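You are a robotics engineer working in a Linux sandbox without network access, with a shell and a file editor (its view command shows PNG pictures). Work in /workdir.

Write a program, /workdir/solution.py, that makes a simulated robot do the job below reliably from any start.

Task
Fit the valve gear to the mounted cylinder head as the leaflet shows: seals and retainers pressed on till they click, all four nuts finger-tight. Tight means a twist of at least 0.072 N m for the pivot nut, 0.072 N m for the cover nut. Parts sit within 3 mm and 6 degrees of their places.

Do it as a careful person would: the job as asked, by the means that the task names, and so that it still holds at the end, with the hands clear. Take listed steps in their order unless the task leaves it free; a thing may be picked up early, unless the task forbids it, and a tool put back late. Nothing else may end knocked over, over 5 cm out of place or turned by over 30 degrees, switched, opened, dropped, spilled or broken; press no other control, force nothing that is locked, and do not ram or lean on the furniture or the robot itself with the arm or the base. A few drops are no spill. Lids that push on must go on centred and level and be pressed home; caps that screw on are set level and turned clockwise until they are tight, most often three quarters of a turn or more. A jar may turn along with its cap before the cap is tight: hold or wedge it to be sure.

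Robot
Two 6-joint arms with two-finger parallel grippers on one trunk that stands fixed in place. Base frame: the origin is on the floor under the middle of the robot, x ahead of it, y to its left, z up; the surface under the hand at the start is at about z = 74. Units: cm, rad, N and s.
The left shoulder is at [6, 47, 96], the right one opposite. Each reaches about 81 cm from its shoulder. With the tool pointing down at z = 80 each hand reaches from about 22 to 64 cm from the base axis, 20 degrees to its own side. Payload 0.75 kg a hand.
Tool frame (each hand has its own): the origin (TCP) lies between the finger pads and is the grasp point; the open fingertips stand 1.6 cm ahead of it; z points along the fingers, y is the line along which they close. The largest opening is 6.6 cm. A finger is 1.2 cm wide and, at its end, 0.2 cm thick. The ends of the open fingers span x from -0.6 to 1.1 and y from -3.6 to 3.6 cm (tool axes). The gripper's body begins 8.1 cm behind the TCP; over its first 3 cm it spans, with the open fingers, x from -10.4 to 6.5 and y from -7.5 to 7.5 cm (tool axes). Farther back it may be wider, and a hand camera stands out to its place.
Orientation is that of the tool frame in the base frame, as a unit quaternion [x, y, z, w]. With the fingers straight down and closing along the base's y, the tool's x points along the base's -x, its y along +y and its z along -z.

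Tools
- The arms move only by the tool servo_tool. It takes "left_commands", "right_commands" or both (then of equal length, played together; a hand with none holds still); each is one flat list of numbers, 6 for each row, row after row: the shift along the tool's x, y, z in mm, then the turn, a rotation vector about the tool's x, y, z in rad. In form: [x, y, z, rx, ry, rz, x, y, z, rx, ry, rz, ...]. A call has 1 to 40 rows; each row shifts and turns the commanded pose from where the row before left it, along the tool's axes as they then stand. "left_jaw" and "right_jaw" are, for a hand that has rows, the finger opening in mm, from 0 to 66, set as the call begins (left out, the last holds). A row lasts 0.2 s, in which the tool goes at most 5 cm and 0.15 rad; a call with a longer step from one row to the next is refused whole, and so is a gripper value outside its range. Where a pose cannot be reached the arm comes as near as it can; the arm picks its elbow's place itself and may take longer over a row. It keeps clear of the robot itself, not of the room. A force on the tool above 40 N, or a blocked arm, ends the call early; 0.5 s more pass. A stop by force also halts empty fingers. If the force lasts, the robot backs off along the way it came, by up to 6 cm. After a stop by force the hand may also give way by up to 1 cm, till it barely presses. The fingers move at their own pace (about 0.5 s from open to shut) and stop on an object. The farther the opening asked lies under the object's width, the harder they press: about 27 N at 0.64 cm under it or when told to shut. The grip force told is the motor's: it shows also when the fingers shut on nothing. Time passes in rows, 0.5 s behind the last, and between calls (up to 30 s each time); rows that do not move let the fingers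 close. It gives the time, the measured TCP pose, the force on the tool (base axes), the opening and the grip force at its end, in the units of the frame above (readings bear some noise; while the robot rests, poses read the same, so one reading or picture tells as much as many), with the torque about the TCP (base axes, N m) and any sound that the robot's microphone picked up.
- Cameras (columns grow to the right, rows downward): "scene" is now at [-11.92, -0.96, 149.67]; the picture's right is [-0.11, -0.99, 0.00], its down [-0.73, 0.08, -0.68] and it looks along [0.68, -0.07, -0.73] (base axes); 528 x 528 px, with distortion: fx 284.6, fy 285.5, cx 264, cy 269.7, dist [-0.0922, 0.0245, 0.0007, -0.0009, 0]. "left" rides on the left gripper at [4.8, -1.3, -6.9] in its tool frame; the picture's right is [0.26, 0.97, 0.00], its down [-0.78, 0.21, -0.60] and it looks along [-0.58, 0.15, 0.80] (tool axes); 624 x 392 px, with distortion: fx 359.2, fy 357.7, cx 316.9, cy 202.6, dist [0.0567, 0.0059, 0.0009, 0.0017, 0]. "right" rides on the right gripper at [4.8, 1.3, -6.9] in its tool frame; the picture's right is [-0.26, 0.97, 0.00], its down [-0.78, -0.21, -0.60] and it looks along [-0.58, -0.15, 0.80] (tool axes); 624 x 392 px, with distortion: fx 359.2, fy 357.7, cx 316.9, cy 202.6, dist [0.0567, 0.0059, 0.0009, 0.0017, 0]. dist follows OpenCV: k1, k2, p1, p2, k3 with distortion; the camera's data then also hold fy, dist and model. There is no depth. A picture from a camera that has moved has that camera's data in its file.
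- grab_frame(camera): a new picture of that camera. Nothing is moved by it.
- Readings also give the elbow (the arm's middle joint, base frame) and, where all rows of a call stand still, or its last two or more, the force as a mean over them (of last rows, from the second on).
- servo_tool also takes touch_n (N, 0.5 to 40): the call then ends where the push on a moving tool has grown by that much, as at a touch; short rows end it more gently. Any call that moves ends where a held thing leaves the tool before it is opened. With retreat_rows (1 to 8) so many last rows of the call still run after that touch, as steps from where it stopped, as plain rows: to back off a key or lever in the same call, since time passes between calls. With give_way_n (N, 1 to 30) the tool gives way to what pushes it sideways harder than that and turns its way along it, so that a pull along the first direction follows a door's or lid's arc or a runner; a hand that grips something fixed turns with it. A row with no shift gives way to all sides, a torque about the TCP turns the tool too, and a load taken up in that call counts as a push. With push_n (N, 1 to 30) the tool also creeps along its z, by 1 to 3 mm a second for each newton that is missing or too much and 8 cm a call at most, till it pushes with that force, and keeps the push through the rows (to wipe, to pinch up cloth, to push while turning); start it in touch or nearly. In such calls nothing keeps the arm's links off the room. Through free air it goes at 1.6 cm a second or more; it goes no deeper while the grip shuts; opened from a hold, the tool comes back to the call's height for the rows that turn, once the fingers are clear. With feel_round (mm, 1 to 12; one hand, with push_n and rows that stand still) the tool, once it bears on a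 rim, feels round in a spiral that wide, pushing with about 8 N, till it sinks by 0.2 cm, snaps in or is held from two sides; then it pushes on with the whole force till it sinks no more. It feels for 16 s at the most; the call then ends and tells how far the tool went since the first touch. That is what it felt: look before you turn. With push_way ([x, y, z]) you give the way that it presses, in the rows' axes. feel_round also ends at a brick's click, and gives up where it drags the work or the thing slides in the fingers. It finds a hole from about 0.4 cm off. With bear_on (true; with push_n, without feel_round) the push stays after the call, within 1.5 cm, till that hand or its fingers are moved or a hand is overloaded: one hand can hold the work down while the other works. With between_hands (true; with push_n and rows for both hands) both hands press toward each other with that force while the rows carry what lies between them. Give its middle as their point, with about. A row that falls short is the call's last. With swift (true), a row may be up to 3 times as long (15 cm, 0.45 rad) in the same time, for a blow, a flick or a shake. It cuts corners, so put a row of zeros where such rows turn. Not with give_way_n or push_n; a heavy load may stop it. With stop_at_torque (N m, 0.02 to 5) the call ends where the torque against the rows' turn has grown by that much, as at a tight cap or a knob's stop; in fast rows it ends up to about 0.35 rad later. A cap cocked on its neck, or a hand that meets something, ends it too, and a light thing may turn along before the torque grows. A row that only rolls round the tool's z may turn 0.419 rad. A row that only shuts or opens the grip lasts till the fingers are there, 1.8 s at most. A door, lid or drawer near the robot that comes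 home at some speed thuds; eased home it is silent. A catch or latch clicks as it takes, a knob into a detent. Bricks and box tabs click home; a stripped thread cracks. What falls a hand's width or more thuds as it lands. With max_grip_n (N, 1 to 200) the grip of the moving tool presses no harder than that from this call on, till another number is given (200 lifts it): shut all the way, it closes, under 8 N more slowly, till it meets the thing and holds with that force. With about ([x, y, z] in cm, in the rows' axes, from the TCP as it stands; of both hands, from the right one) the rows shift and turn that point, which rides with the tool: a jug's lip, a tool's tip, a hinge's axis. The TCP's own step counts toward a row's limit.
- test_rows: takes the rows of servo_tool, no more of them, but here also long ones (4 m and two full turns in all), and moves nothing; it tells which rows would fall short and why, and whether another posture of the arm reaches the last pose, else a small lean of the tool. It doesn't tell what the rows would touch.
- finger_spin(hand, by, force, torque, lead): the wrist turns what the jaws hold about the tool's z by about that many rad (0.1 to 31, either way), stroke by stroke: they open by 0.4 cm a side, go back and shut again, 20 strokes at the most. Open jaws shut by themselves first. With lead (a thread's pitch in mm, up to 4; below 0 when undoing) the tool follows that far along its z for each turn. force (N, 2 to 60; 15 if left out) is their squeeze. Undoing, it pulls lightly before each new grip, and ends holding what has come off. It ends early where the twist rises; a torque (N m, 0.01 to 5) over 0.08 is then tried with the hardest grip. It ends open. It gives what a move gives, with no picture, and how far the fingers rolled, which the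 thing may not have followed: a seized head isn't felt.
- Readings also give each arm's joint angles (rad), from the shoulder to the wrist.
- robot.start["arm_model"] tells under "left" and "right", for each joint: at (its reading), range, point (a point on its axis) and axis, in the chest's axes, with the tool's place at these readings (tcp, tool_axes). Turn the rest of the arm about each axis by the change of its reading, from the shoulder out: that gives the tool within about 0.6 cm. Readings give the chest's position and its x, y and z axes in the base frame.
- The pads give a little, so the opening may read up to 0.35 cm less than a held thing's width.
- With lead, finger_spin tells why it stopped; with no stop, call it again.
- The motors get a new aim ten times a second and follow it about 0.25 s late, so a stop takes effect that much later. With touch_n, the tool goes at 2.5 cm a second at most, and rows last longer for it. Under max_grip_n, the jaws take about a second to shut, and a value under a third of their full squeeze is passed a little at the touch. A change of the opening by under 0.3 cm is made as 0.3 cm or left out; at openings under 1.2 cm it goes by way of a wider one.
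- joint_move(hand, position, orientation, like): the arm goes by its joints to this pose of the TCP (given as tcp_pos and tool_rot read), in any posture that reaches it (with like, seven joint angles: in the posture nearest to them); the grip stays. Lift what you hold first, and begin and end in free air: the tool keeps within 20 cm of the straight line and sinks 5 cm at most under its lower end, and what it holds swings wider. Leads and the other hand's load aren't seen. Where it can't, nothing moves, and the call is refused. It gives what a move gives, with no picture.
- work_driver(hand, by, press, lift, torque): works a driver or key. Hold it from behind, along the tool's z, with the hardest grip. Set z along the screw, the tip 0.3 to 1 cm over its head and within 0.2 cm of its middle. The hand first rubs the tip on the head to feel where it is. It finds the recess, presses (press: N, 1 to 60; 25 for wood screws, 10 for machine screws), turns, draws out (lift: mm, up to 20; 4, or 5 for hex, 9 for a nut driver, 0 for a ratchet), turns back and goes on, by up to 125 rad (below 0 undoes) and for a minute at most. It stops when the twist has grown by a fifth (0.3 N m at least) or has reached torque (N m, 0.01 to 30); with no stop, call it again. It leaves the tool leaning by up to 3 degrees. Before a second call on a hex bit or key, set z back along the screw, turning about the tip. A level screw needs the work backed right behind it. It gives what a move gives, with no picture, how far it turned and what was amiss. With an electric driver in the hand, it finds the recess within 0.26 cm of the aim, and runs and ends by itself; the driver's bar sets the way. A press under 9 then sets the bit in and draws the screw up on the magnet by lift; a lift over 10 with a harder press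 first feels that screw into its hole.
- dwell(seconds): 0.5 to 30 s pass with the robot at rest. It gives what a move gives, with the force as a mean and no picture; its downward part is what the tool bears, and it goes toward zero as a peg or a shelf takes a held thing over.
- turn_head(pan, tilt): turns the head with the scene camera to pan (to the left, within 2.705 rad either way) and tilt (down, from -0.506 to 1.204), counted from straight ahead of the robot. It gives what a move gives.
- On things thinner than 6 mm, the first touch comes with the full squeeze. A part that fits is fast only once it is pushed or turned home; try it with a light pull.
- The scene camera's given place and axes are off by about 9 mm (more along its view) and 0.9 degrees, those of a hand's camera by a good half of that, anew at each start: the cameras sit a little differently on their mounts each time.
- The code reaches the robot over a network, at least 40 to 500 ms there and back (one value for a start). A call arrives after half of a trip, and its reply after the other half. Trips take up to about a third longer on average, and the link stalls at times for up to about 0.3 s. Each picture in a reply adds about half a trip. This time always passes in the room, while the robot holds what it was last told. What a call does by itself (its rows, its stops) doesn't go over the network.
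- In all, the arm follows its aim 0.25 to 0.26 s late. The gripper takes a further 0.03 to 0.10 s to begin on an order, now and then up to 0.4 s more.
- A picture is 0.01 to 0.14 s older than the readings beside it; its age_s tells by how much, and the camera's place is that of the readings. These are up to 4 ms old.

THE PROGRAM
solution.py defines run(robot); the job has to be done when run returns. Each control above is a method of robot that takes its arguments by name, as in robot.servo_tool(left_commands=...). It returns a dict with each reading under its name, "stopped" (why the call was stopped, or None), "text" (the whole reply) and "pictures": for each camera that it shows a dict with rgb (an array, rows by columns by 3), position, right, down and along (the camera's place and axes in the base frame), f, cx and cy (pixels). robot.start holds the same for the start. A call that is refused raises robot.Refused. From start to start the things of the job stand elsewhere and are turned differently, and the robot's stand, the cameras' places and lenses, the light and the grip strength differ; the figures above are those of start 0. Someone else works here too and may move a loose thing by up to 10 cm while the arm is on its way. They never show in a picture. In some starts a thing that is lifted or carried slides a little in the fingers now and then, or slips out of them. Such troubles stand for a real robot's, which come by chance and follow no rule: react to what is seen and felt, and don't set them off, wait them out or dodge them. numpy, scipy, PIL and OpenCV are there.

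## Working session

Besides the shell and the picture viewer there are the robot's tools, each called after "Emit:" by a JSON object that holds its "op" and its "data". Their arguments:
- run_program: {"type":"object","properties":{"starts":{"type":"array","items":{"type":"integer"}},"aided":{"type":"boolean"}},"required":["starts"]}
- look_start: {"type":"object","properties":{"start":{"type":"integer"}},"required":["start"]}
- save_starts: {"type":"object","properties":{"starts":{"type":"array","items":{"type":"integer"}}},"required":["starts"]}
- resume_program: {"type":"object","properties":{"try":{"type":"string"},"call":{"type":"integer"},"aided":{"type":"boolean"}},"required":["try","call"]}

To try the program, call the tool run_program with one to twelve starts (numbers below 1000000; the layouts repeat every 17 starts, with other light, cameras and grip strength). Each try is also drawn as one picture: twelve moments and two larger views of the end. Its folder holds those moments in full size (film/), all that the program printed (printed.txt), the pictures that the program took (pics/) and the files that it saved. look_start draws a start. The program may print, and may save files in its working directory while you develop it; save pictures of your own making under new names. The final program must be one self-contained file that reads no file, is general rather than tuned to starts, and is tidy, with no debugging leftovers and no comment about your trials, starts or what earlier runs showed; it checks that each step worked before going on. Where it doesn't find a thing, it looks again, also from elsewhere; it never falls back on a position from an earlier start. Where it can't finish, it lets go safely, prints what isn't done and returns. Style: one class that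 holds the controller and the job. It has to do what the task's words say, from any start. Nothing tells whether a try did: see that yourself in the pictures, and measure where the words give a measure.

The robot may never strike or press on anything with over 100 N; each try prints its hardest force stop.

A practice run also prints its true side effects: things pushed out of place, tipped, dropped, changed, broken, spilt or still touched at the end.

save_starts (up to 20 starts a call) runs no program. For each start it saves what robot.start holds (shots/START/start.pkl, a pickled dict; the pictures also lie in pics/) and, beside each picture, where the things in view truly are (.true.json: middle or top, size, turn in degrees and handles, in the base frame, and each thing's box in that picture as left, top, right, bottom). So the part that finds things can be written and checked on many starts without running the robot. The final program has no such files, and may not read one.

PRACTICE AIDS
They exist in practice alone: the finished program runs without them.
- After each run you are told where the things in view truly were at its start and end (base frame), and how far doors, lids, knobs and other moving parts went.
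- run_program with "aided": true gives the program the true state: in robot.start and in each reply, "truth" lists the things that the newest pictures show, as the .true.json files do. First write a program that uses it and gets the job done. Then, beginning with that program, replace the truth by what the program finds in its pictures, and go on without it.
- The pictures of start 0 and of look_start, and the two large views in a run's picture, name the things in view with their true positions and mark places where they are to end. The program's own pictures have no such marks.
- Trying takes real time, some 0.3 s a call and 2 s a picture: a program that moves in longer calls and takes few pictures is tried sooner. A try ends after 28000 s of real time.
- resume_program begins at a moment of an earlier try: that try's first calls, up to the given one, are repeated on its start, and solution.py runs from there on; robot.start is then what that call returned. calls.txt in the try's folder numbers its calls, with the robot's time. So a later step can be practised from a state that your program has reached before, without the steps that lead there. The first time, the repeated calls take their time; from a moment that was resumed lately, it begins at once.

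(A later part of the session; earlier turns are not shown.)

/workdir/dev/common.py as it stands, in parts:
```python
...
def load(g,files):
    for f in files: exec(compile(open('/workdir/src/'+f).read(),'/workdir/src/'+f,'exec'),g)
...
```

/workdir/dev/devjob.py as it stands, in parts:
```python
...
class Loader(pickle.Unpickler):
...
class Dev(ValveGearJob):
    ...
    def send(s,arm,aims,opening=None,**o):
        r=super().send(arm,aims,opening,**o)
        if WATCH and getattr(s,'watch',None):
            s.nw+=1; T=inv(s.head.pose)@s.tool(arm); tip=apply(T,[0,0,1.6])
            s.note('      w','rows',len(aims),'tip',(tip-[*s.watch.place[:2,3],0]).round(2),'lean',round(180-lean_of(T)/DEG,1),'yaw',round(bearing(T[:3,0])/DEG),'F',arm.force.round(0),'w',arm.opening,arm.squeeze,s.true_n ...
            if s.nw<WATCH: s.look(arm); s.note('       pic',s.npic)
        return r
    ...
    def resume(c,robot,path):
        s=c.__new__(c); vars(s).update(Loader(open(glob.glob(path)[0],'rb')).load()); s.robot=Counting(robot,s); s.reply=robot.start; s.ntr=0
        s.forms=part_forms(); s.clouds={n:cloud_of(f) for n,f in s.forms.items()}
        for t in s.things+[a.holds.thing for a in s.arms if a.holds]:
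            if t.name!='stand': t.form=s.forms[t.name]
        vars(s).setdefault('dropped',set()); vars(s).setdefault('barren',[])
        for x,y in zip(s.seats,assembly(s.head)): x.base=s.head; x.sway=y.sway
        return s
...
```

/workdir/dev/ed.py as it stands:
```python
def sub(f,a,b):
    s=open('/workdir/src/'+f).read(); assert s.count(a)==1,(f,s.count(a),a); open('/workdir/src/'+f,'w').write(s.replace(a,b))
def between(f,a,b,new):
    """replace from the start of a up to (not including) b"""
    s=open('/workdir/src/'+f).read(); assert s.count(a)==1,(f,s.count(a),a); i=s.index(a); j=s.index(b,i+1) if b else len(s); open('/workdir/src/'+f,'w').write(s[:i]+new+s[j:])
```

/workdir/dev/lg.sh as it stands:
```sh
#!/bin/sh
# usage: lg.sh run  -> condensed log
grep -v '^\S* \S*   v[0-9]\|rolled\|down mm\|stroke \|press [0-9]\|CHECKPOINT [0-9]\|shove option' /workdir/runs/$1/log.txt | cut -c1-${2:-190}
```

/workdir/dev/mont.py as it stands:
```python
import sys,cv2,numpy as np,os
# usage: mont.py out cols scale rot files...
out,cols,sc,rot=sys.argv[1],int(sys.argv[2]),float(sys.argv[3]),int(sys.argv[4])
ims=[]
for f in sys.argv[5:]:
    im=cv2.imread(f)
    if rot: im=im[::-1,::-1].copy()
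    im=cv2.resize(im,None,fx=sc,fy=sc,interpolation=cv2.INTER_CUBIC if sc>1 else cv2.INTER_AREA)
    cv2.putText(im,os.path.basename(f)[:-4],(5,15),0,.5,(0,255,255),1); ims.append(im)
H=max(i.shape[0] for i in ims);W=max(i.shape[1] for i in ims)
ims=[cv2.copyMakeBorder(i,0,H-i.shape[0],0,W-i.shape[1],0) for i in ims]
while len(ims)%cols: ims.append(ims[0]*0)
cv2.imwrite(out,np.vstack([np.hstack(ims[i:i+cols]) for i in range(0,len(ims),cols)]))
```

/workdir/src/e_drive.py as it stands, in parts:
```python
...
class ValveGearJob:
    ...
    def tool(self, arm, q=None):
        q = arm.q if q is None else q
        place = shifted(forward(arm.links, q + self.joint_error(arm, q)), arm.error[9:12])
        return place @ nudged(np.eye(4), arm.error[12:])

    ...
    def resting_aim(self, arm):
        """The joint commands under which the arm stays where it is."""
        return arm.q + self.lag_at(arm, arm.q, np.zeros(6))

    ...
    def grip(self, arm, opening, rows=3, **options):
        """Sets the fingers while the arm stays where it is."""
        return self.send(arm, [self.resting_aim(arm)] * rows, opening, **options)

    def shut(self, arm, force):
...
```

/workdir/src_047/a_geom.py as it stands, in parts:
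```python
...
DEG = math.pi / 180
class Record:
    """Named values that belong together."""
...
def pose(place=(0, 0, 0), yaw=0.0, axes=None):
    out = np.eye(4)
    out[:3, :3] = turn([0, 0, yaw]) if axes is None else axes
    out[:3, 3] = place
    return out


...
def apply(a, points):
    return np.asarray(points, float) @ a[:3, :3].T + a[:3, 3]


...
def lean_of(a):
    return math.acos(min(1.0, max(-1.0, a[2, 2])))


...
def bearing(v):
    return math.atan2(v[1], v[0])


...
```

View /tmp/m.png

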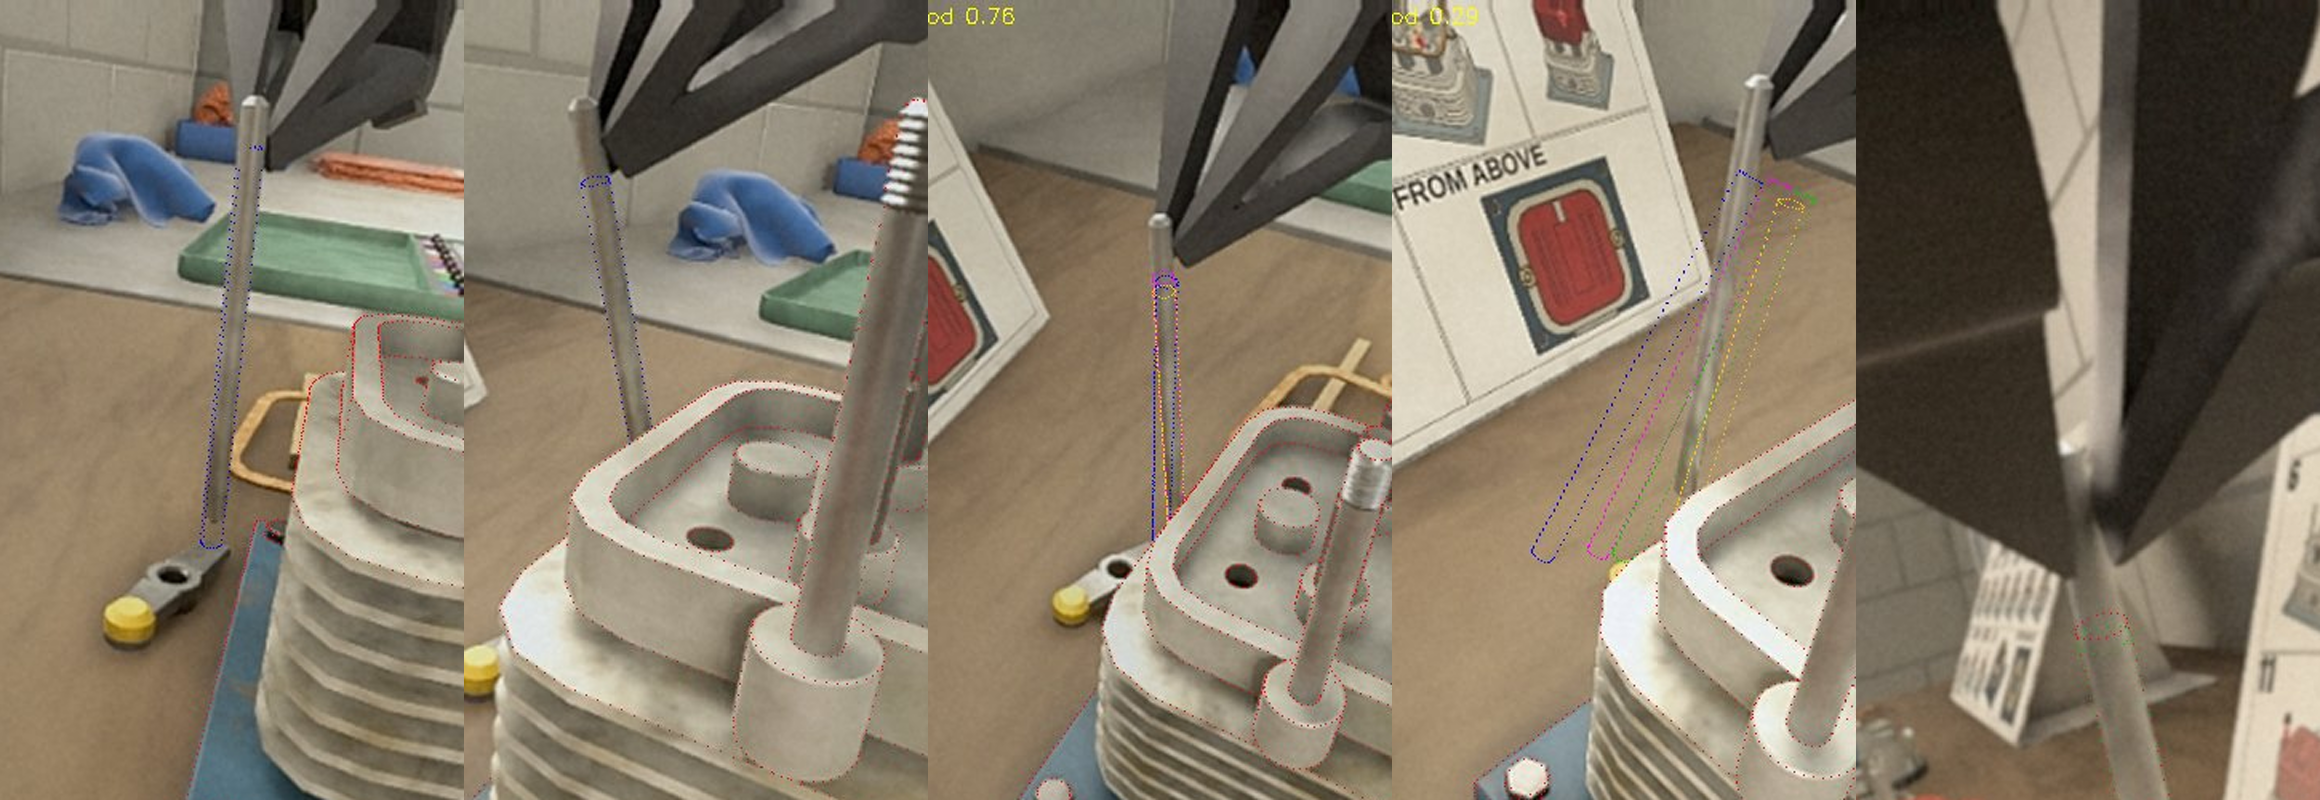

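```bash
cd /workdir; sed -n 120,257p src/c_parts.py; grep -n "def true_near" -A22 dev/devjob.py; sed -n 60,72p runs/049_start110/log.txt | cut -c1-150
```

```text
    return points[np.unique(np.round(points / (0.6 * gap)), axis=0, return_index=True)[1]]


# The turn after which a thing looks the same; 0 for a round one.
PERIOD = {name: angle * DEG for angle, names in ((0, ("seal", "spring", "retainer", "rod")), (60, ("pivot nut", "cover nut")),
                                                 (180, ("gasket", "stand", "sticks")),
                                                 (360, ("plate", "rocker", "cover", "rack", "head", "leaflet")))
          for name in names}

# The turns about its x axis, in degrees, after which a part that has toppled comes to rest.
TOPPLED = {"seal": (90,), "spring": (90,), "retainer": (180, 90), "plate": (180, 153, -153), "rod": (90,),
           "rocker": (90, -90, 180), "pivot nut": (90,), "cover nut": (180, 105)}
TWO_ENDED = ("seal", "spring", "rod", "pivot nut")


def stances_of(name, form, toppled):
    """The poses in which a thing can lie on the bench, with its middle over the origin."""
    stances = []
    for angle in (0,) * (name != "rod") + TOPPLED.get(name, ()) * toppled:
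        axes = turn([angle * DEG, 0, 0])
        height = 0.5 * (name == "gasket") - (form.corners @ axes[2]).min()
        stances.append(pose([*-(axes @ form.centre)[:2], height], axes=axes))
    return stances


def middle_of(thing):
    return apply(thing.pose, thing.form.centre)


def has_toppled(thing):
    return not thing.seat and lean_of(thing.pose) > 1


def grips_of(name):
    """Where a part is taken: (x, y, height of the fingertips, heading of the hand, width, cost)."""
    both = (0, math.pi)
    if name == "plate":
        along = [(1.6, 0.7, 0, 0.0), (1.6, 0.7, math.pi, 0.0), (2.55, 0.9, 0, 0.3), (2.85, 1.2, 0, 1.0)]
        across = [(0.0, 0.7, 0.0), (0.55, 1.15, 1.0)]
        return ([(x, 0, z, way, 1.34, cost) for x, z, way, cost in along]
                + [(1.6, y * side, z, side * math.pi / 2, 2.33, cost) for y, z, cost in across for side in (1, -1)])
    if name == "rocker":
        return [(x, 0, 0.22, way, width, cost) for x, width, cost in ((0, 1.7, 0.0), (-2.5, 1.05, 2.0)) for way in both]
    if name == "gasket":
        corners = [(side * 3.0 + 1.6 * math.cos(a), -3.1 + 1.6 * math.sin(a), a + math.pi / 2)
                   for side, angles in ((1, (-15, -45, -75)), (-1, (-105, -135, -165))) for a in np.array(angles) * DEG]
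        sides = [(x, -4.76, 0.0) for x in (-2.3, 2.3)] + [(-4.66, y, math.pi / 2) for y in (-2.3, 0, 2.3)]
        return [(x, y, -0.1, heading + way, 0.67, cost) for spots, cost in ((sides, 0.0), (corners, 0.4))
                for x, y, heading in spots for way in both]
    if name == "cover":
        return [(x, 0, 6.1, way, 2.2, 0.3 * abs(x)) for x in (-1.8, 0, 1.8) for way in both]
    height, width = {"seal": (0.25, 1.3), "spring": (1.9, 2.3), "retainer": (0.28, 2.4), "rod": (9.0, 0.6),
                     "pivot nut": (0.35, 1.4), "cover nut": (0.42, 1.3)}[name]
    return [(0, 0, height, 30 * DEG, width, 0.0)]


def pinches_of(name):
    """Where a toppled part can be pinched: (point, the line along which the fingers close, width)."""
    if name == "rocker":
        return [([0, 0, 0.45], level(math.pi / 2), 1.7), ([0, 0, 0.45], UP, 0.9)]
    if name == "plate":
        return [([1.11, 0, 0.1], level(0), 4.3)]
    height, width = {"seal": (0.45, 1.3), "spring": (1.5, 2.3), "retainer": (0.68, 2.4), "pivot nut": (0.6, 1.6),
                     "cover nut": (0.45, 1.65)}[name]
    return [([0, 0, height], level(angle * DEG), width) for angle in range(0, 180, 20)]


def hand_pose(spot, heading, tilt, over):
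    """The tool's pose with its fingertips at the spot."""
    axes = tool_axes(heading, tilt, over)
    return pose(np.array(spot, float) - 1.6 * axes[:, 2], axes=axes)


def pressing_pose(spot, head, axes, z):
    """The tool's pose with its fingertips' lowest corners on a part that stands at this height over its seat."""
    corner = np.array([np.clip(-4 * axes[2, 0], -0.5, 0.5), 0, 1.6])
    return pose(apply(head, [*spot.place[:2, 3], z + PRESSED[spot.name][0]]) - axes @ corner, axes=axes)


def stroke_pose(spot, head, z, heading, tilt, over):
    """The tool's pose for turning a nut that stands at z: low on its flats, yet clear of what lies under them."""
    floor = spot.place[2, 3] if spot.name == "pivot nut" else z
    middle = apply(head, [*spot.place[:2, 3], max(z + 0.2, floor + 0.42 + 0.35 * math.sin(tilt))])
    return hand_pose(middle + 0.4 * math.sin(tilt) * level(heading), heading, tilt, over)


def seat(name, base, x, y, z, gates, leave, sway=0.0):
    """A part's place on a base, the heights at which it meets a stud's tip, a step or a hole, and where to let go.

    Where the camera cannot line the part up well, the hand sways by so much on the way down.
    """
    return Record(name=name, base=base, place=pose([x, y, z]), gates=gates, entry=gates[0], leave=leave, sway=sway,
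                  period=0 if "nut" in name else PERIOD[name], part=None, efforts=0, done=False)


def assembly(head):
    """The leaflet's seats in their order."""
    pair, one = (2.2, -2.2), (0,)
    steps = [("seal", -2.3, pair, 8.9, [12.3], 11.7), ("spring", -2.3, pair, 8.4, [12.3], 8.9),
             ("retainer", -2.3, pair, 11.1, [12.3], 11.7), ("plate", 0.4, one, 9.3, [14.0, 12.14], 9.6),
             ("rod", 2.8, pair, 1.5, [9.5, 8.4], 2.0), ("rocker", 0.4, pair, 12.14, [14.0], 12.3),
             ("pivot nut", 0.4, pair, 13.05, [14.0], 13.8), ("gasket", 0, one, 9.3, [16.0], 9.6),
             ("cover", 0, one, 9.5, [16.0], 9.7), ("cover nut", 0, (5.7, -5.7), 15.1, [16.0], 15.8)]
    return [seat(name, head, x, y, *heights) for name, x, ys, *heights in steps for y in ys]


SQUEEZE = {"gasket": 6.0}
WATCHED = ("rod", "gasket")  # these go on under the eyes of both hands
EARS = np.array([[0, 5.7, 0], [0, -5.7, 0]])
PITCH = 0.125

# The parts that click home: their height, and the opening at which both fingertips stand on them.
PRESSED = {"seal": (0.9, 0.92), "retainer": (0.9, 1.3)}

# Each tint's range of greenness, blueness and brightness against the bench.
TINTS = {"green": ((0.22, 9), (0.2, 9), (-9, 9)), "blue": ((-0.25, 0.2), (0.68, 9), (-9, 9)),
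         "red": ((-9, -0.2), (-9, 9), (-9, 9)), "brass": ((0.075, 0.3), (-9, 0.5), (-0.9, 9)),
         "steel": ((-0.05, 0.07), (0.17, 0.7), (-0.9, 9)), "black": ((-0.12, 0.15), (-0.1, 0.7), (-9, -0.7)),
         "cork": ((-0.06, 0.1), (-0.6, -0.04), (0.1, 9)), "wood": ((-0.04, 0.09), (-0.15, 0.17), (0.1, 9)),
         "bench": ((-0.05, 0.05), (-0.17, 0.17), (-0.8, 0.35))}

# What can be found on the bench: its tint, the least share of it that has the tint, and how well its edges usually fit.
LOOKS = {"cover": ("red", 0.5, 0.68), "gasket": ("cork", 0.25, 0.88), "sticks": ("wood", 0.3, 0.8),
         "rack": ("wood", 0.25, 0.78), "plate": ("brass", 0.5, 0.87), "rocker": ("steel", 0.35, 0.69),
         "spring": ("blue", 0.4, 0.77), "retainer": ("steel", 0.7, 0.73), "cover nut": ("brass", 0.3, 0.77),
         "pivot nut": ("black", 0.18, 0.86), "seal": ("green", 0.3, 0.79), "rod": ("steel", 0.4, 0.8)}
SURE, SEEN = 0.72, 0.67  # what a find needs on the bench, and on its seat
BIG = ("cover", "gasket", "sticks", "rack")
SMALL = [name for name in LOOKS if name not in BIG]

# The solids, with their tints, that tell which way round a thing lies.
MARKS = {"cover": [(3, "steel")], "rocker": [(4, "brass")], "gasket": [(1, "cork"), (2, "cork")]}


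def usual_score(name, place):
    """How well a thing's edges usually fit; black or thin ones show fewer of them when they lie on their side."""
    dim = name in ("pivot nut", "rod") and lean_of(place) > 1
    return (LOOKS[name][2] if name in LOOKS else 0.68) * (0.82 if dim else 1)
55:    def true_near(s,name,place):
56-        c=[t for t in s.truth if NAME.get(t['name'])==name]
57-        if not c: return 'TRUE -'
58-        t=min(c,key=lambda t:norm(t['centre'][:2]-place[:2,3])); p=from_truth(t)[1]
59-        return 'TRUE %s yaw %d tilt %d'%((p[:3,3]-s.head0).round(2),np.degrees(yaw_of(p)),t['tilt'])
60-    def inspected(s,view,spot,head,fits,f):
61-        s.mark(view,spot.part,f); seat=max([g for g in fits if s.is_seated(spot,g.offset)],key=lambda g:g.sure,default=None); rest=max([g for g in fits if not s.is_seated(spot,g.offset)],key=lambda g:g.sure,default=None)
62-        s.note('INSPECT v%d'%view.id,spot.name,'score %.2f sure %.2f len %d'%(f.score,f.sure,f.length),'seat %.2f other %.2f'%(seat.sure if seat else 0,rest.sure if rest else 0),f.offset[:3,3],'yaw %.0f tilt %.0f'%(np.degrees(yaw_of(f.offset)),np.degrees(lean_of(f.offset))),s.is_seated(spot,f.offset),s.true_near(spot.name,s.head.pose@spot.place))
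63-    def show_plan(s,p,thing):
64-        over=p.hold.place[2,0]>0; hd=lambda P:round(np.degrees(bearing((P@p.hold.place)[:3,0]*(1 if over else -1))))
65-        s.note('PLAN',thing.name,thing.pose[:2,3],'%s t%d %s c%.1f at%s h%d>%d'%(p.arm.name,round(180-lean_of(p.hold.place)/DEG),'AB'[int(over)]+' skew'*(p.hold.span>p.hold.width),p.cost,apply(p.hold.place,[0,0,1.6])[:2].round(1),hd(p.start),0 if p.end is None else hd(p.end)),'' if p.final else 'RIGHT' if p.end is None else 'STAGE %s'%p.end[:2,3])
66-    def install(s,spot):
67-        if spot.done: return
68-        s.save('%02d'%[id(x) for x in s.seats].index(id(spot))); super().install(spot); s.note('DONE',spot.name,s.true_near(spot.name,s.head.pose@spot.place))
69-    def glide(s,arm,path,speed=4.0,free=True,push=None,pause=0,**o):
70-        q0,a0,t0,lag=arm.q.copy(),arm.aim.copy(),s.reply['clock'],arm.lag.copy(); r=super().glide(arm,path,speed,free,push,pause,**o)
71-        pickle.dump(dict(arm=arm.name,q0=q0,a0=a0,path=np.array(path),aim=arm.aim,q1=arm.q,way=arm.way,free=free and push is None,ok=r,t0=t0,t1=s.reply['clock'],lag=lag,synced=arm.synced,holds=arm.holds and arm.holds.thing.name,by=sys._getframe(2).f_code.co_name,links=vars(arm.links)),open('moves.pkl','ab')); return r
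72-    def pick(s,thing,plan):
73-        super().pick(thing,plan); arm=plan.arm
74-        if thing.name in DROPS and DROPS[thing.name] and not has_toppled(thing):
75-            h,a=DROPS[thing.name].pop(0); T=s.tool(arm)
76-            if h>0 or a: s.slide(arm,nudged(T,np.r_[0,0,h,T[:3,1]*a*DEG]),free=False)
77-            s.note('TESTDROP',thing.name,h,a); s.grip(arm,arm.opening+.8); arm.holds=None; s.grip(arm,0,4); arm.holds=Record(thing=thing,hold=plan.hold,place=inv(plan.hold.place)); raise Trouble('test drop')
222 #54   shove option 3.0 -45 7.94
222 #54 SHOVE rocker [59.22 -1.33] [ 1.59 -3.84  0.  ] right rod 55.0 False
222 #54   before TRUE [-18.7 -14.9   0. ] yaw -35 tilt 0
258 #57   v23 stand score 0.73 len 61 sur 0.8 mm [-1.2  0.7  0.6] deg [ 0.4 -0.4 -1.3]
258 #57    lean 0.85 39.59 0.61 TRUE [-9.5 20.   0.4] yaw 0 tilt 0
258 #57   v23 seal score 0.00 len 0 sur 0.0 mm [0. 0. 0.] deg [0. 0. 0.]
258 #57   v23 cover score 0.62 len 233 sur 1.0 mm [-0.9 -0.4 -2. ] deg [-0.1  0.3  0.1]
262 #59   v24 stand score 0.78 len 101 sur 1.5 mm [-2.3 -1.8 -0.1] deg [ 0.2  0.3 -0.1]
262 #59    lean 0.84 53.51 0.92 TRUE [-9.5 20.   0.4] yaw 0 tilt 0
270 #65 gripped rod 0.46 27.9
279 #68   v25 rod score 0.84 len 45 sur 3.3 mm [-1.5  1.8  0.6] deg [ 0.1  0.5 -0.6]
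279 #68   v25 rod score 0.84 len 44 sur 2.1 mm [-2.6 -1.9 -0.2] deg [-3.5  1.6  0.2]
279 #68   v25 rod score 0.85 len 43 sur 2.0 mm [-3.1 -3.3 -0.1] deg [-4.4  1.9  0.3]
```

```bash
cd /workdir; cat > /tmp/mv.py <<'E'
import sys; sys.path.insert(0,'/workdir/dev')
exec(open('/workdir/dev/devjob.py').read())
def moves(run):
    f=open('/workdir/runs/%s/moves.pkl'%run,'rb'); out=[]
    while 1:
        try: out.append(Loader(f).load())
        except EOFError: return out
run=sys.argv[1]; t0,t1=map(float,sys.argv[3:5])
J=Dev.resume(Record(start={'clock':0}),'/workdir/runs/%s/ck_%s.pkl'%(run,sys.argv[2]))
for t in J.things: print(t.name,t.pose[:3,3].round(2),end='; ')
print()
for m in moves(run):
    if t0<m['t0']<t1:
        arm=[a for a in J.arms if a.name==m['arm']][0]
        def tip(q): T=J.tool(arm,q); return (apply(T,[0,0,1.6])).round(2), round(bearing(T[:3,2])/DEG), round(180-lean_of(T)/DEG)
        print('%.0f'%m['t0'],m['arm'],m['by'],len(m['path']),'goal',*tip(m['path'][-1]),'got',*tip(m['q1']),m['ok'])
E
python3 /tmp/mv.py 049_start110 S 220 285;python3 /tmp/mv.py 049_start110 t01 260 285 | tail -7; python3 dev/mont.py /tmp/m.png 2 1.1 0 runs/049_start110/v023.jpg runs/049_start110/v024.jpg
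```

```text
head [50.28  1.76 74.  ]; leaflet [78.37  5.15 74.01]; plate [ 43.95 -23.3   74.  ]; seal [ 42.19 -10.12  74.  ]; stand [40.9  23.56 74.  ]; spring [30.96  7.95 74.  ]; rod [40.91 25.56 74.4 ]; rod [40.9  21.56 74.4 ]; gasket [ 54.05 -15.12  74.5 ]; retainer [34.3   3.17 74.  ]; rocker [ 31.52 -13.14  74.  ]; pivot nut [ 27.07 -23.47  74.  ]; cover nut [40.16  0.33 74.  ]; spring [37.12 -7.08 74.  ]; rocker [59.22 -1.33 74.  ]; cover nut [57.98 11.86 74.  ]; pivot nut [38.93 11.12 74.  ]; retainer [50.18 12.84 74.  ]; sticks [ 53.55 -18.64  74.  ]; seal [33.26 18.22 74.  ]; cover [52.99 29.8  74.  ]; 
222 left park 70 goal [ 27.   44.  106.4] 172 0 got [ 26.96  43.94 106.47] -3 0 True
254 right travel 48 goal [38.84 18.02 88.97] 60 55 got [38.92 18.07 88.79] 60 55 True
258 right pick 6 goal [40.72 21.66 85.37] 59 56 got [40.9  21.72 85.37] 58 56 True
262 right pick 1 goal [40.56 21.45 84.48] 59 56 got [40.6  21.51 84.32] 59 56 True
264 right settle 1 goal [40.56 21.45 84.08] 59 56 got [40.58 21.44 83.87] 59 56 True
265 right settle 1 goal [40.56 21.45 84.08] 59 56 got [40.67 21.45 83.9 ] 58 56 True
266 right settle 1 goal [40.56 21.45 84.08] 59 56 got [40.66 21.53 84.02] 59 56 True
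270 right pick 4 goal [40.88 21.8  89.09] 59 57 got [41.05 21.81 89.15] 58 57 True
273 right travel 71 goal [58.25  0.92 87.43] 80 55 got [58.41  0.68 87.61] 79 55 True
279 left post_watch 53 goal [57.09 13.13 83.27] -94 30 got [57.07 13.27 83.12] -94 30 True
284 right shove 1 goal [58.3   1.04 86.54] 80 59 got [58.27  1.04 86.45] 80 59 True
264 right settle 1 goal [40.56 21.4  84.01] 59 56 got [40.57 21.4  83.8 ] 59 56 True
265 right settle 1 goal [40.56 21.4  84.01] 59 56 got [40.67 21.4  83.83] 58 56 True
266 right settle 1 goal [40.56 21.4  84.01] 59 56 got [40.66 21.49 83.95] 59 56 True
270 right pick 4 goal [40.88 21.75 89.02] 58 58 got [41.05 21.76 89.08] 58 57 True
273 right travel 71 goal [58.25  0.85 87.34] 80 55 got [58.4   0.62 87.52] 79 55 True
279 left post_watch 53 goal [57.1  13.18 83.14] -93 30 got [57.08 13.32 83.  ] -93 30 True
284 right shove 1 goal [58.29  0.98 86.44] 80 59 got [58.26  0.97 86.36] 80 59 True
```

View /tmp/m.png

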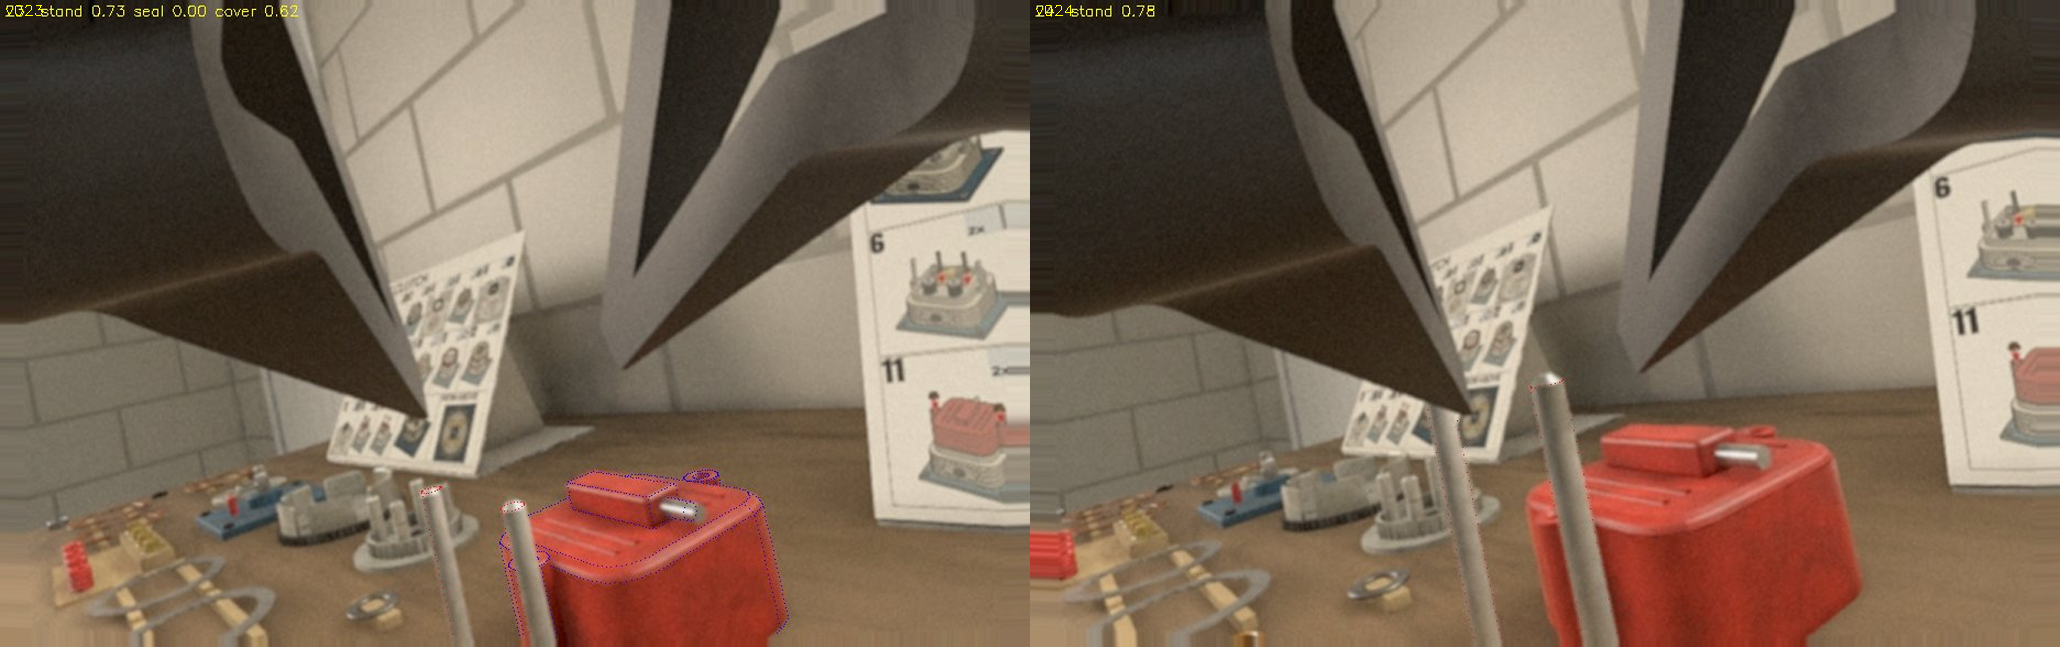

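```bash
cd /workdir; cat dev/devjob.py | cut -c1-260 | sed -n 1,54p; sed -n 78,140p dev/devjob.py | cut -c1-260; python3 - <<'E'
import sys; sys.path.insert(0,'/workdir/dev')
exec(open('/workdir/dev/devjob.py').read())
f=open('/workdir/runs/049_start110/moves.pkl','rb'); ms=[]
while 1:
    try: ms.append(Loader(f).load())
    except EOFError: break
for m in ms:
    if 250<m['t0']<275: print('%.1f %.1f'%(m['t0'],m['t1']),m['by'],'q0',np.degrees(m['q0']).round(2),'a0-q0',np.degrees(m['a0']-m['q0']).round(2),'\n     q1',np.degrees(m['q1']).round(2),'aim-q1',np.degrees(m['aim']-m['q1']).round(2),m['way'].round(1), np.degrees(m['lag'][1]).round(2),np.degrees(m['lag'][2]).round(2))
E
```

```text
import sys,time,os; sys.path.insert(0,'/workdir/dev')
from common import *
load(globals(),['a_geom.py','b_view.py','c_parts.py','d_arm.py'])
exec(compile(''.join(open('/workdir/src/'+f).read() for f in sorted(os.listdir('/workdir/src')) if f[0]>='e' and f.endswith('.py')),'job','exec'))
NAME={'stem seal':'seal','valve spring':'spring','spring retainer':'retainer','guide plate':'plate','push rod':'rod','rocker arm':'rocker','pivot nut':'pivot nut','cork gasket':'gasket','rocker cover':'cover','cover nut':'cover nut'}
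def from_truth(t):
    n=NAME[t['name']]; yaw=(t['yaw']+90)*DEG; c=np.array(t['centre']); z=t['foot_top_z'][0]
    if n=='plate': c=c-level(yaw)*1.11
    if n=='gasket': z=c[2]-.1
    if n in('pivot nut','cover nut'): yaw=t['yaw']*DEG
    return n,pose([c[0],c[1],z],yaw)
class Loader(pickle.Unpickler):
    def find_class(s,m,n): return Record if n in('SimpleNamespace','Record') else super().find_class(m,n)
import types; sys.modules['rec']=types.ModuleType('rec'); sys.modules['rec'].Record=Record; Record.__module__='rec'
class Counting:
    def __init__(s,robot,job): s.r=robot; s.j=job; s.start=robot.start; s.Refused=getattr(robot,'Refused',KeyError)
    def __getattr__(s,name):
        def f(**kw):
            s.j.ncall+=1; r=getattr(s.r,name)(**kw); s.j.truth=r.get('truth') or s.j.truth; s.last=r
            extra=[l for l in r['text'].split('\n') if not l.startswith(('left_','right_','chest','head pan','clock','right joints','left joints','stops so far'))]
            if extra and name!='grab_frame': s.j.note('  !!',name,str(extra)[:170])
            return r
        return f
class Dev(ValveGearJob):
    npic=0; ncall=0; truth=(); head0=None; PICS=True
    def __init__(s,robot):
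        super().__init__(robot); s.robot=Counting(robot,s); s.truth=robot.start.get('truth',())
    def note(s,*a):
        if a[0]=='TROUBLE' and not isinstance(a[1],Trouble): import traceback; a+=('BUG',traceback.format_exc()[-600:])
        print('%.0f #%d'%(s.reply['clock'],s.ncall),*[np.round(x,2) if isinstance(x,(float,np.ndarray)) else x for x in a],flush=True,file=open('log.txt','a'))
    def state(s,arm,tag):
        h=arm.holds; d=step_between(h.seated,inv(h.frame)@s.tool(arm)@h.place); s.note('   ',tag,'mm',(d[:2]*10).round(1),'z',s.height(arm),'deg',np.degrees(d[3:]).round(1),'F',arm.force.round(0),'w',arm.opening,*([s.true_near(h.thing.name,s.tool(arm)@h.place)
    def swung(s,view,tool,g,found,play):
        f=super().swung(view,tool,g,found,play); d=step_between(g.pose,f.pose); s.mark(view,g,f); s.note('    swung score %.2f len %d'%(f.score,f.length),(d[:3]*10).round(1),np.degrees(d[3:]).round(1)); return f
    def rolled(s,view,tool,g,place,play):
        f=super().rolled(view,tool,g,place,play); d=step_between(g.pose,f.pose); s.mark(view,g,f); s.note('    rolled score %.2f len %d'%(f.score,f.length),(d[:3]*10).round(1),np.degrees(d[3:]).round(1)); return f
    def stroked(s,stroke,widths,width,doubtful,z,trim,arm):
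        if doubtful or max(widths)>width+.03 or min(widths)<width-.3 or stroke%6==0: s.note('   stroke',stroke,np.array(widths),z,trim,arm.force)
    def tag(s,v):
        if not hasattr(v,'id'): s.npic+=1; v.id=s.npic; v.marks=[]; v.label=''; s.dump(v)
    def in_hand(s,v): s.tag(v); return super().in_hand(v)
    def look(s,arm):
        v=super().look(arm); r=s.robot.last; s.tag(v)
        if s.head0 is None and s.head: s.head0=np.array([*(np.round((s.head.pose[:2,3]-[0,2])/5)*5+[0,2]),74])
        d=dict(picture=dict(r['pictures'][arm.name]),hand=arm.name,q=v.q,opening=v.opening,pose=v.pose,mount=arm.mount,truth=r.get('truth'),holds=arm.holds and (arm.holds.thing.name,arm.holds.place),things=[(t.name,t.pose) for t in s.things],bench=arm.bench)
        pickle.dump(d,open('v%03d.pkl'%v.id,'wb'))
        return v
    def dump(s,v): cv2.imwrite('v%03d.jpg'%v.id,draw(v,v.marks,1.5,label='%d %s'%(v.id,v.label),gamma=.8),[1,85])
    def mark(s,view,thing,f):
        if hasattr(view,'id'): view.marks.append(outline(view,thing.form,f.pose,s.blockers(view,thing)).pixels); view.label+=' %s %.2f'%(thing.name,f.score); s.dump(view)
    def search(s,view,thing,cover,*a,**k):
        f=super().search(view,thing,cover,*a,**k); d=step_between(thing.pose,f.pose); s.mark(view,thing,f)
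        if hasattr(view,'id'): s.note('  v%d'%view.id,thing.name,'score %.2f len %d sur %.1f'%(f.score,f.length,f.surprise),'mm',(d[:3]*10).round(1),'deg',np.degrees(d[3:]).round(1))
        return f
    def shove(s,thing,push):
        s.note('  before',s.true_near(thing.name,thing.pose)); super().shove(thing,push); s.note('  after',s.true_near(thing.name,thing.pose),'expected',(thing.pose-s.head.pose)[:2,3])
    def tighten(s,spot):
        s.watch=spot; s.nw=0
        try: super().tighten(spot)
        finally: s.watch=None
    def send(s,arm,aims,opening=None,**o):
        r=super().send(arm,aims,opening,**o)
        if WATCH and getattr(s,'watch',None):
            s.nw+=1; T=inv(s.head.pose)@s.tool(arm); tip=apply(T,[0,0,1.6])
            s.note('      w','rows',len(aims),'tip',(tip-[*s.watch.place[:2,3],0]).round(2),'lean',round(180-lean_of(T)/DEG,1),'yaw',round(bearing(T[:3,0])/DEG),'F',arm.force.round(0),'w',arm.opening,arm.squeeze,s.true_near(s.watch.name,s.head.pose@s.watch.pla
            if s.nw<WATCH: s.look(arm); s.note('       pic',s.npic)
        return r
    def recover(s,spot):
        s.ntr=getattr(s,'ntr',0)+1; s.save('t%02d'%s.ntr)
        if s.ntr>LIMIT: raise SystemError('too many troubles')
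        super().recover(spot)
    def save(s,tag):
        keep=[a.view for a in s.arms]
        for a in s.arms: a.view=Record(**{k:vars(a.view)[k] for k in('f','centre','size','valid')})
        d={k:v for k,v in vars(s).items() if k not in('robot','reply','clouds')}
        pickle.dump(d,open('ck_%s.pkl'%tag,'wb')); s.note('CHECKPOINT',tag,'call',s.ncall)
        for a,v in zip(s.arms,keep): a.view=v
    @classmethod
    def resume(c,robot,path):
        s=c.__new__(c); vars(s).update(Loader(open(glob.glob(path)[0],'rb')).load()); s.robot=Counting(robot,s); s.reply=robot.start; s.ntr=0
        s.forms=part_forms(); s.clouds={n:cloud_of(f) for n,f in s.forms.items()}
        for t in s.things+[a.holds.thing for a in s.arms if a.holds]:
            if t.name!='stand': t.form=s.forms[t.name]
        vars(s).setdefault('dropped',set()); vars(s).setdefault('barren',[])
        for x,y in zip(s.seats,assembly(s.head)): x.base=s.head; x.sway=y.sway
        return s
LIMIT=14; WATCH=0; TASK=None; DROPS={}
def main(robot,resume=None,upto=17):
    import traceback
    J=Dev.resume(robot,'/workdir/runs/'+resume) if resume else Dev(robot)
    try:
        if not resume: J.get_ready(); J.survey(); J.note('THINGS',[(t.name,round(t.sure,2)) for t in J.things])
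        elif '/ck_t' in resume: J.recover(next(x for x in J.seats if not x.done))
        if TASK: J.save('S'); TASK(J)
        for spot in J.seats[:upto]: J.install(spot)
        if upto<17: [J.park(arm) for arm in J.arms]
        else: J.withdraw()
        J.note('FINISHED')
    except Exception: J.note('FAILED',traceback.format_exc()[-700:])
    J.note('cpu',time.process_time())

def guarded(J,f,spot,n=4):
    for _ in range(n):
        try: return f()
        except Trouble as t: J.note('TROUBLE',t); J.recover(spot)
def task_shove(J):
    for name in dict.fromkeys(s.name for s in J.seats):
        spot=[s for s in J.seats if s.name==name][-1]
        if name in('rod','gasket'): continue
        def f():
            J.seek(name)
            for thing in J.loose(name):
                if thing in J.things and (name in('rocker','pivot nut','cover nut') or not J.plan_carry(thing,spot)): J.free_up(thing,spot)
        guarded(J,f,spot)

def lay(J,thing,angle):
    try: return lay_(J,thing,angle)
253.5 258.5 travel q0 [  7.17 -28.73 113.14   2.56  95.33   8.04] a0-q0 [-0.18 -0.24 -0.51 -0.07 -0.2  -0.59] 
     q1 [63.48 49.76 58.39 -9.68 17.3  14.38] aim-q1 [ 0.09 -0.63 -0.17  0.37 -0.93 -0.9 ] [ 1.  1. -1. -1. -1.  1.] [-0.06  0.34 -0.13  0.09] [-0.18  0.35 -0.04 -0.  ]
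258.5 261.7 pick q0 [63.48 49.76 58.39 -9.68 17.3  14.38] a0-q0 [ 0.09 -0.63 -0.17  0.37 -0.93 -0.9 ] 
     q1 [63.64 65.28 34.88 -8.84 24.52 13.1 ] aim-q1 [ 0.15 -1.02  0.53  0.3  -0.81 -0.43] [ 1.  1. -1.  1.  1. -1.] [-0.17  0.34 -0.14  0.08] [-0.02  0.3  -0.04 -0.01]
261.7 264.2 pick q0 [63.64 65.28 34.88 -8.84 24.52 13.1 ] a0-q0 [ 0.15 -1.02  0.53  0.3  -0.81 -0.43] 
     q1 [63.69 64.51 38.78 -9.9  20.9  14.74] aim-q1 [ 0.15 -3.43  0.23 -0.27 -0.36  0.13] [ 1. -1.  1. -1. -1.  1.] [-0.22  0.35 -0.14  0.08] [ 0.06  0.28 -0.04 -0.01]
264.2 265.2 settle q0 [63.69 64.51 38.78 -9.9  20.9  14.74] a0-q0 [ 0.15 -3.43  0.23 -0.27 -0.36  0.13] 
     q1 [ 63.73  64.89  38.68 -10.31  21.04  15.02] aim-q1 [ 0.12 -0.89  0.37 -0.1  -0.65  0.14] [ 1.  1.  1. -1.  0.  1.] [-0.24  0.34 -0.15  0.09] [ 0.07  0.28 -0.04 -0.01]
265.2 266.2 settle q0 [ 63.73  64.89  38.68 -10.31  21.04  15.02] a0-q0 [ 0.12 -0.89  0.37 -0.1  -0.65  0.14] 
     q1 [ 63.74  64.99  38.5  -11.12  21.02  16.49] aim-q1 [-0.   -3.67  0.57  0.96 -0.78 -1.3 ] [-0. -1.  1.  1. -1.  1.] [-0.26  0.34 -0.15  0.08] [ 0.09  0.28 -0.04 -0.01]
266.2 267.1 settle q0 [ 63.74  64.99  38.5  -11.12  21.02  16.49] a0-q0 [-0.   -3.67  0.57  0.96 -0.78 -1.3 ] 
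     q1 [ 63.68  64.99  38.41 -10.2   20.81  15.2 ] aim-q1 [-0.05 -3.77  0.71  0.13 -0.59 -0.48] [-1. -1.  1.  1. -1. -1.] [-0.28  0.33 -0.15  0.09] [ 0.12  0.29 -0.04 -0.01]
270.3 272.7 pick q0 [ 63.69  64.91  37.27 -10.99  20.77  15.6 ] a0-q0 [ 0.03 -2.09  0.56  0.39 -0.48 -0.69] 
     q1 [63.69 62.03 35.11 -9.27 25.87 13.53] aim-q1 [ 0.03 -3.94  0.82  0.68 -1.18 -0.99] [ 0. -1. -1.  1.  1. -1.] [-0.3   0.32 -0.16  0.09] [ 0.15  0.29 -0.03 -0.01]
272.7 279.4 travel q0 [63.69 62.03 35.11 -9.27 25.87 13.53] a0-q0 [ 0.03 -3.94  0.82  0.68 -1.18 -0.99] 
     q1 [ 30.81  57.67  45.41  57.92  48.73 -76.47] aim-q1 [ 0.1  -0.08 -0.66  0.08  0.08  0.09] [-1.  1.  1.  1. -1. -1.] [-0.3   0.32 -0.16  0.09] [ 0.15  0.29 -0.03 -0.01]
```

```bash
cd /workdir; python3 - <<'E'
import sys; sys.path.insert(0,'dev')
from ed import *
sub('src/e_drive.py','''        return self.send(arm, [self.resting_aim(arm)] * rows, opening, **options)
''','''        aim, arm.way = self.resting_aim(arm) if arm.way.any() else arm.aim, np.zeros(6)
        return self.send(arm, [aim] * rows, opening, **options)
''')
E
grep -n "arm.way\|\.way\b" src/*.py | cut -c1-170; sh dev/lg.sh 049_start104 | tail -32; cat /tmp/w2.py; sed -n 140,200p dev/devjob.py | cut -c1-240; cat solution.py
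```

```text
src/e_drive.py:140:        terms = self.lag_terms(arm, arm.q, arm.way)
src/e_drive.py:144:            if abs(arm.way[j]) > 0.95:
src/e_drive.py:211:        arm.way = way
src/g_plan.py:211:            plan = Record(cost=cost, arm=way.arm, hold=way.hold, start=way.take[1], end=way.fit[1], final=True)
src/g_plan.py:237:                plan = Record(cost=cost, arm=way.arm, hold=way.hold, start=way.take[1], end=end, final=False)
src/g_plan.py:353:            out += [Record(arm=way.arm, grip=foot @ way.hold.place, load=(rod.form, inv(way.hold.place)), rod=rod,
353 #96 explored right 39.98 {'rocker': 1}
357 #98    finds [('sticks', 1.03, 0), ('gasket', 0.59, 0), ('retainer', 1.14, 0), ('seal', 0.99, 0), ('spring', 0.98, 0), ('cover nut', 0.92, 0), ('retainer', 0.68, 0)]
357 #98 explored right 30.27 {'rocker': 1}
368 #100    finds [('spring', 1.04, 0), ('seal', 1.01, 0), ('rocker', 0.88, 0), ('retainer', 0.96, 0), ('cover nut', 0.96, 0), ('spring', 0.91, 0), ('pivot nut', 0.87, 0), ('retainer', 0.85,
368 #100 explored right 24.4 {'rocker': 1}
374 #102    finds [('sticks', 1.11, 0), ('gasket', 0.92, 0), ('plate', 1.01, 0), ('retainer', 1.07, 0), ('seal', 1.05, 0), ('rocker', 0.95, 0)]
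374 #102 explored right 20.24 {}
374 #102 PLAN gasket [ 38.35 -15.55] left t25 A c1.5 at[-4.7  2.3] h-90>-90 
388 #105 TROUBLE the gasket lies otherwise than it seemed from afar
388 #105 CHECKPOINT t02 call 105
390 #106 TROUBLE no hand can take the gasket
390 #106 CHECKPOINT t03 call 106
409 #107 TROUBLE no hand can take the gasket
409 #107 CHECKPOINT t04 call 107
428 #108 TROUBLE no hand can take the gasket
428 #108 CHECKPOINT t05 call 108
447 #109 TROUBLE no hand can take the gasket
447 #109 CHECKPOINT t06 call 109
465 #110 TROUBLE no hand can take the gasket
465 #110 CHECKPOINT t07 call 110
465 #110 FAILED Traceback (most recent call last):
  File "<string>", line 117, in main
  File "solution.py", line 13, in TASK
    else: task_flat(J)
          ~~~~~~~~~^^^
  File "<string>", line 222, in task_flat
  File "<string>", line 68, in install
  File "job", line 1951, in install
  File "<string>", line 93, in recover
SystemError: too many troubles

465 #110 cpu 183.94
import os; os.environ['OMP_NUM_THREADS']='1'
import sys; sys.path.insert(0,'/workdir/dev'); exec(open('/workdir/dev/devjob.py').read())
os.chdir('/tmp')
J=Dev.resume(Record(start={'clock':0}),'/workdir/runs/%s/ck_%s.pkl'%tuple(sys.argv[1:3])); J.note=lambda *a:print('   ',*[np.round(x,2) if isinstance(x,(float,np.ndarray)) else x for x in a])
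for t in J.things: print(t.name,middle_of(t).round(1),round(yaw_of(t.pose)/DEG),round(float(t.sure),2))
spot=J.seats[int(sys.argv[3])]
for thing in J.loose(spot.name):
    ways=J.ways_for(thing); print(thing.pose[:2,3],'reach',sum(bool(w.taking) for w in ways),'takers',[(round(c,1),w.arm.name,w.hold.kind) for c,w in J.takers(thing,ways,4)])
    t0=time.time(); p=J.plan_carry(thing,spot); print('plan',p and p.cost,time.time()-t0)
    if not p:
        print('free',[f[:2].round(1) for f in J.free_places(thing,11)], len(J.free_poses(thing)))
        print('within',J.within_reach(thing,spot,thing.pose)); t0=time.time(); print(J.plan_shove(thing,spot) is not None,time.time()-t0)
    try: return lay_(J,thing,angle)
    finally: vars(J).pop("slant_in_hand",0); vars(J).pop("free_poses",0)
def lay_(J,thing,angle):
    """dev: leaves an upright part toppled by picking it and releasing it turned"""
    rows=[]
    stance=pose(axes=turn([angle*DEG,0,0])); fake=Record(**vars(thing)); name=thing.name
    keep=ValveGearJob.slant_in_hand
    def slant(t,grip):
        top=grip[:3,:3].T@stance[2,:3]
        if abs(angle)==90 and name!='rocker':
            c=unit(np.cross(grip[:3,1],UP)); top=max([grip[:3,:3].T@c,-grip[:3,:3].T@c],key=lambda v:-v[2])
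        return math.acos(np.clip(-top[2],-1,1)),unit(np.cross(-UP,top))
    J.slant_in_hand=slant; P=globals()['pinches_of']
    if name=='rocker': globals()['pinches_of']=lambda n:P(n)[:1]
    plan=J.plan_righting(thing); globals()['pinches_of']=P
    if plan:
        J.show_plan(plan,thing); J.pick(thing,plan); fp=J.free_poses; J.free_poses=lambda t:[]; J.put_aside(plan.arm); del J.free_poses
    del J.slant_in_hand
    return plan
def task_topple(J,todo):
    for name,angle in todo:
        spot=[s for s in J.seats if s.name==name][-1]
        def f():
            J.seek(name)
            things=sorted(J.loose(name),key=lambda t:t.pose[0,3])
            J.note('LAY',name,angle,any(lay(J,t,angle) for t in things))
        guarded(J,f,spot)
        for k in range(4):
            def g():
                J.seek(name); J.note('  truth',[(t['centre'],t['tilt'],t['yaw']) for t in J.truth if NAME.get(t['name'])==name],'belief',[(middle_of(t).round(1),round(lean_of(t.pose)/DEG),round(t.sure,2)) for t in J.loose(name)])
                down=[t for t in J.loose(name) if has_toppled(t)]
                if not down: return True
                plan=J.plan_carry(down[0],spot)
                if not plan: J.note('NO PLAN'); return True
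                J.carry(down[0],spot,plan)
            if guarded(J,g,spot): break

def task_drop(J,names):
    rng=np.random.default_rng(int(J.head.pose[0,3]*1000))
    for name in names:
        spot=[s for s in J.seats if s.name==name][-1]
        def f():
            J.seek(name)
            rows=[(c,w,t) for t in J.loose(name) if not has_toppled(t) or name=='rod' for c,w in J.takers(t,J.ways_for(t),1)]
            if not rows: return J.note('CANNOT TAKE',name)
            c,w,thing=min(rows,key=lambda r:r[0]); arm=w.arm; J.pick(thing,Record(arm=arm,hold=w.hold,start=w.take[1]))
            places=J.free_places(thing,6)
            for k in range(600):
                place=places[k//100%len(places)]; h=rng.uniform(2,5)
                axes=tool_axes(rng.uniform(-3,3),0,0)@turn(level(rng.uniform(0,6.3))*rng.uniform(45,80)*DEG)
                part=apply(pose(axes=axes)@arm.holds.place,thing.form.corners); tool=pose(place+[*-part.mean(0)[:2],h-part[:,2].min()],axes=axes)
                if J.strain(arm,tool)<2 and J.clearance(tool,6,thing)>1: break
            J.travel(arm,tool); J.note('DROP',name,h); thing.pose=tool@arm.holds.place; arm.holds=None; J.grip(arm,6.6); J.call('dwell',seconds=2); J.lose(thing,True); J.back_off(arm,4)
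        guarded(J,f,spot)
        for k in range(5):
            def g():
                J.seek(name); J.note('  belief',[(middle_of(t).round(1).tolist(),round(lean_of(t.pose)/DEG),round(t.sure,2)) for t in J.loose(name)])
                down=[t for t in J.loose(name) if has_toppled(t)]
                if not down: return True
                plan=J.plan_carry(down[0],spot)
                if not plan: J.note('NO PLAN'); return not J.free_up(down[0],spot)
import os; os.environ['OMP_NUM_THREADS']=os.environ['OPENBLAS_NUM_THREADS']='1'
exec(open('/workdir/dev/devjob.py').read())
cv2.setNumThreads(1)
LIMIT=6
def TASK(J):
    if abs(J.head.pose[0,3]-50)<2 and abs(J.head.pose[1,3]-2)<2:
        spot=J.seats[9]; guarded(J,J.look_ahead,spot)
        def f():
            thing=max(J.loose('rocker'),key=lambda t:t.pose[0,3]); plan=J.plan_carry(thing,spot)
            if plan: J.carry(thing,spot,plan)
            else: J.note('NO PLAN')
        guarded(J,f,spot)
    else: task_flat(J)
def run(robot): main(robot,'',0)Traceback (most recent call last):
  File "<stdin>", line 3, in <module>
  File "/workdir/dev/ed.py", line 2, in sub
    s=open('/workdir/src/'+f).read(); assert s.count(a)==1,(f,s.count(a),a); open('/workdir/src/'+f,'w').write(s.replace(a,b))
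      ~~~~^^^^^^^^^^^^^^^^^^^
FileNotFoundError: [Errno 2] No such file or directory: '/workdir/src/src/e_drive.py'
```

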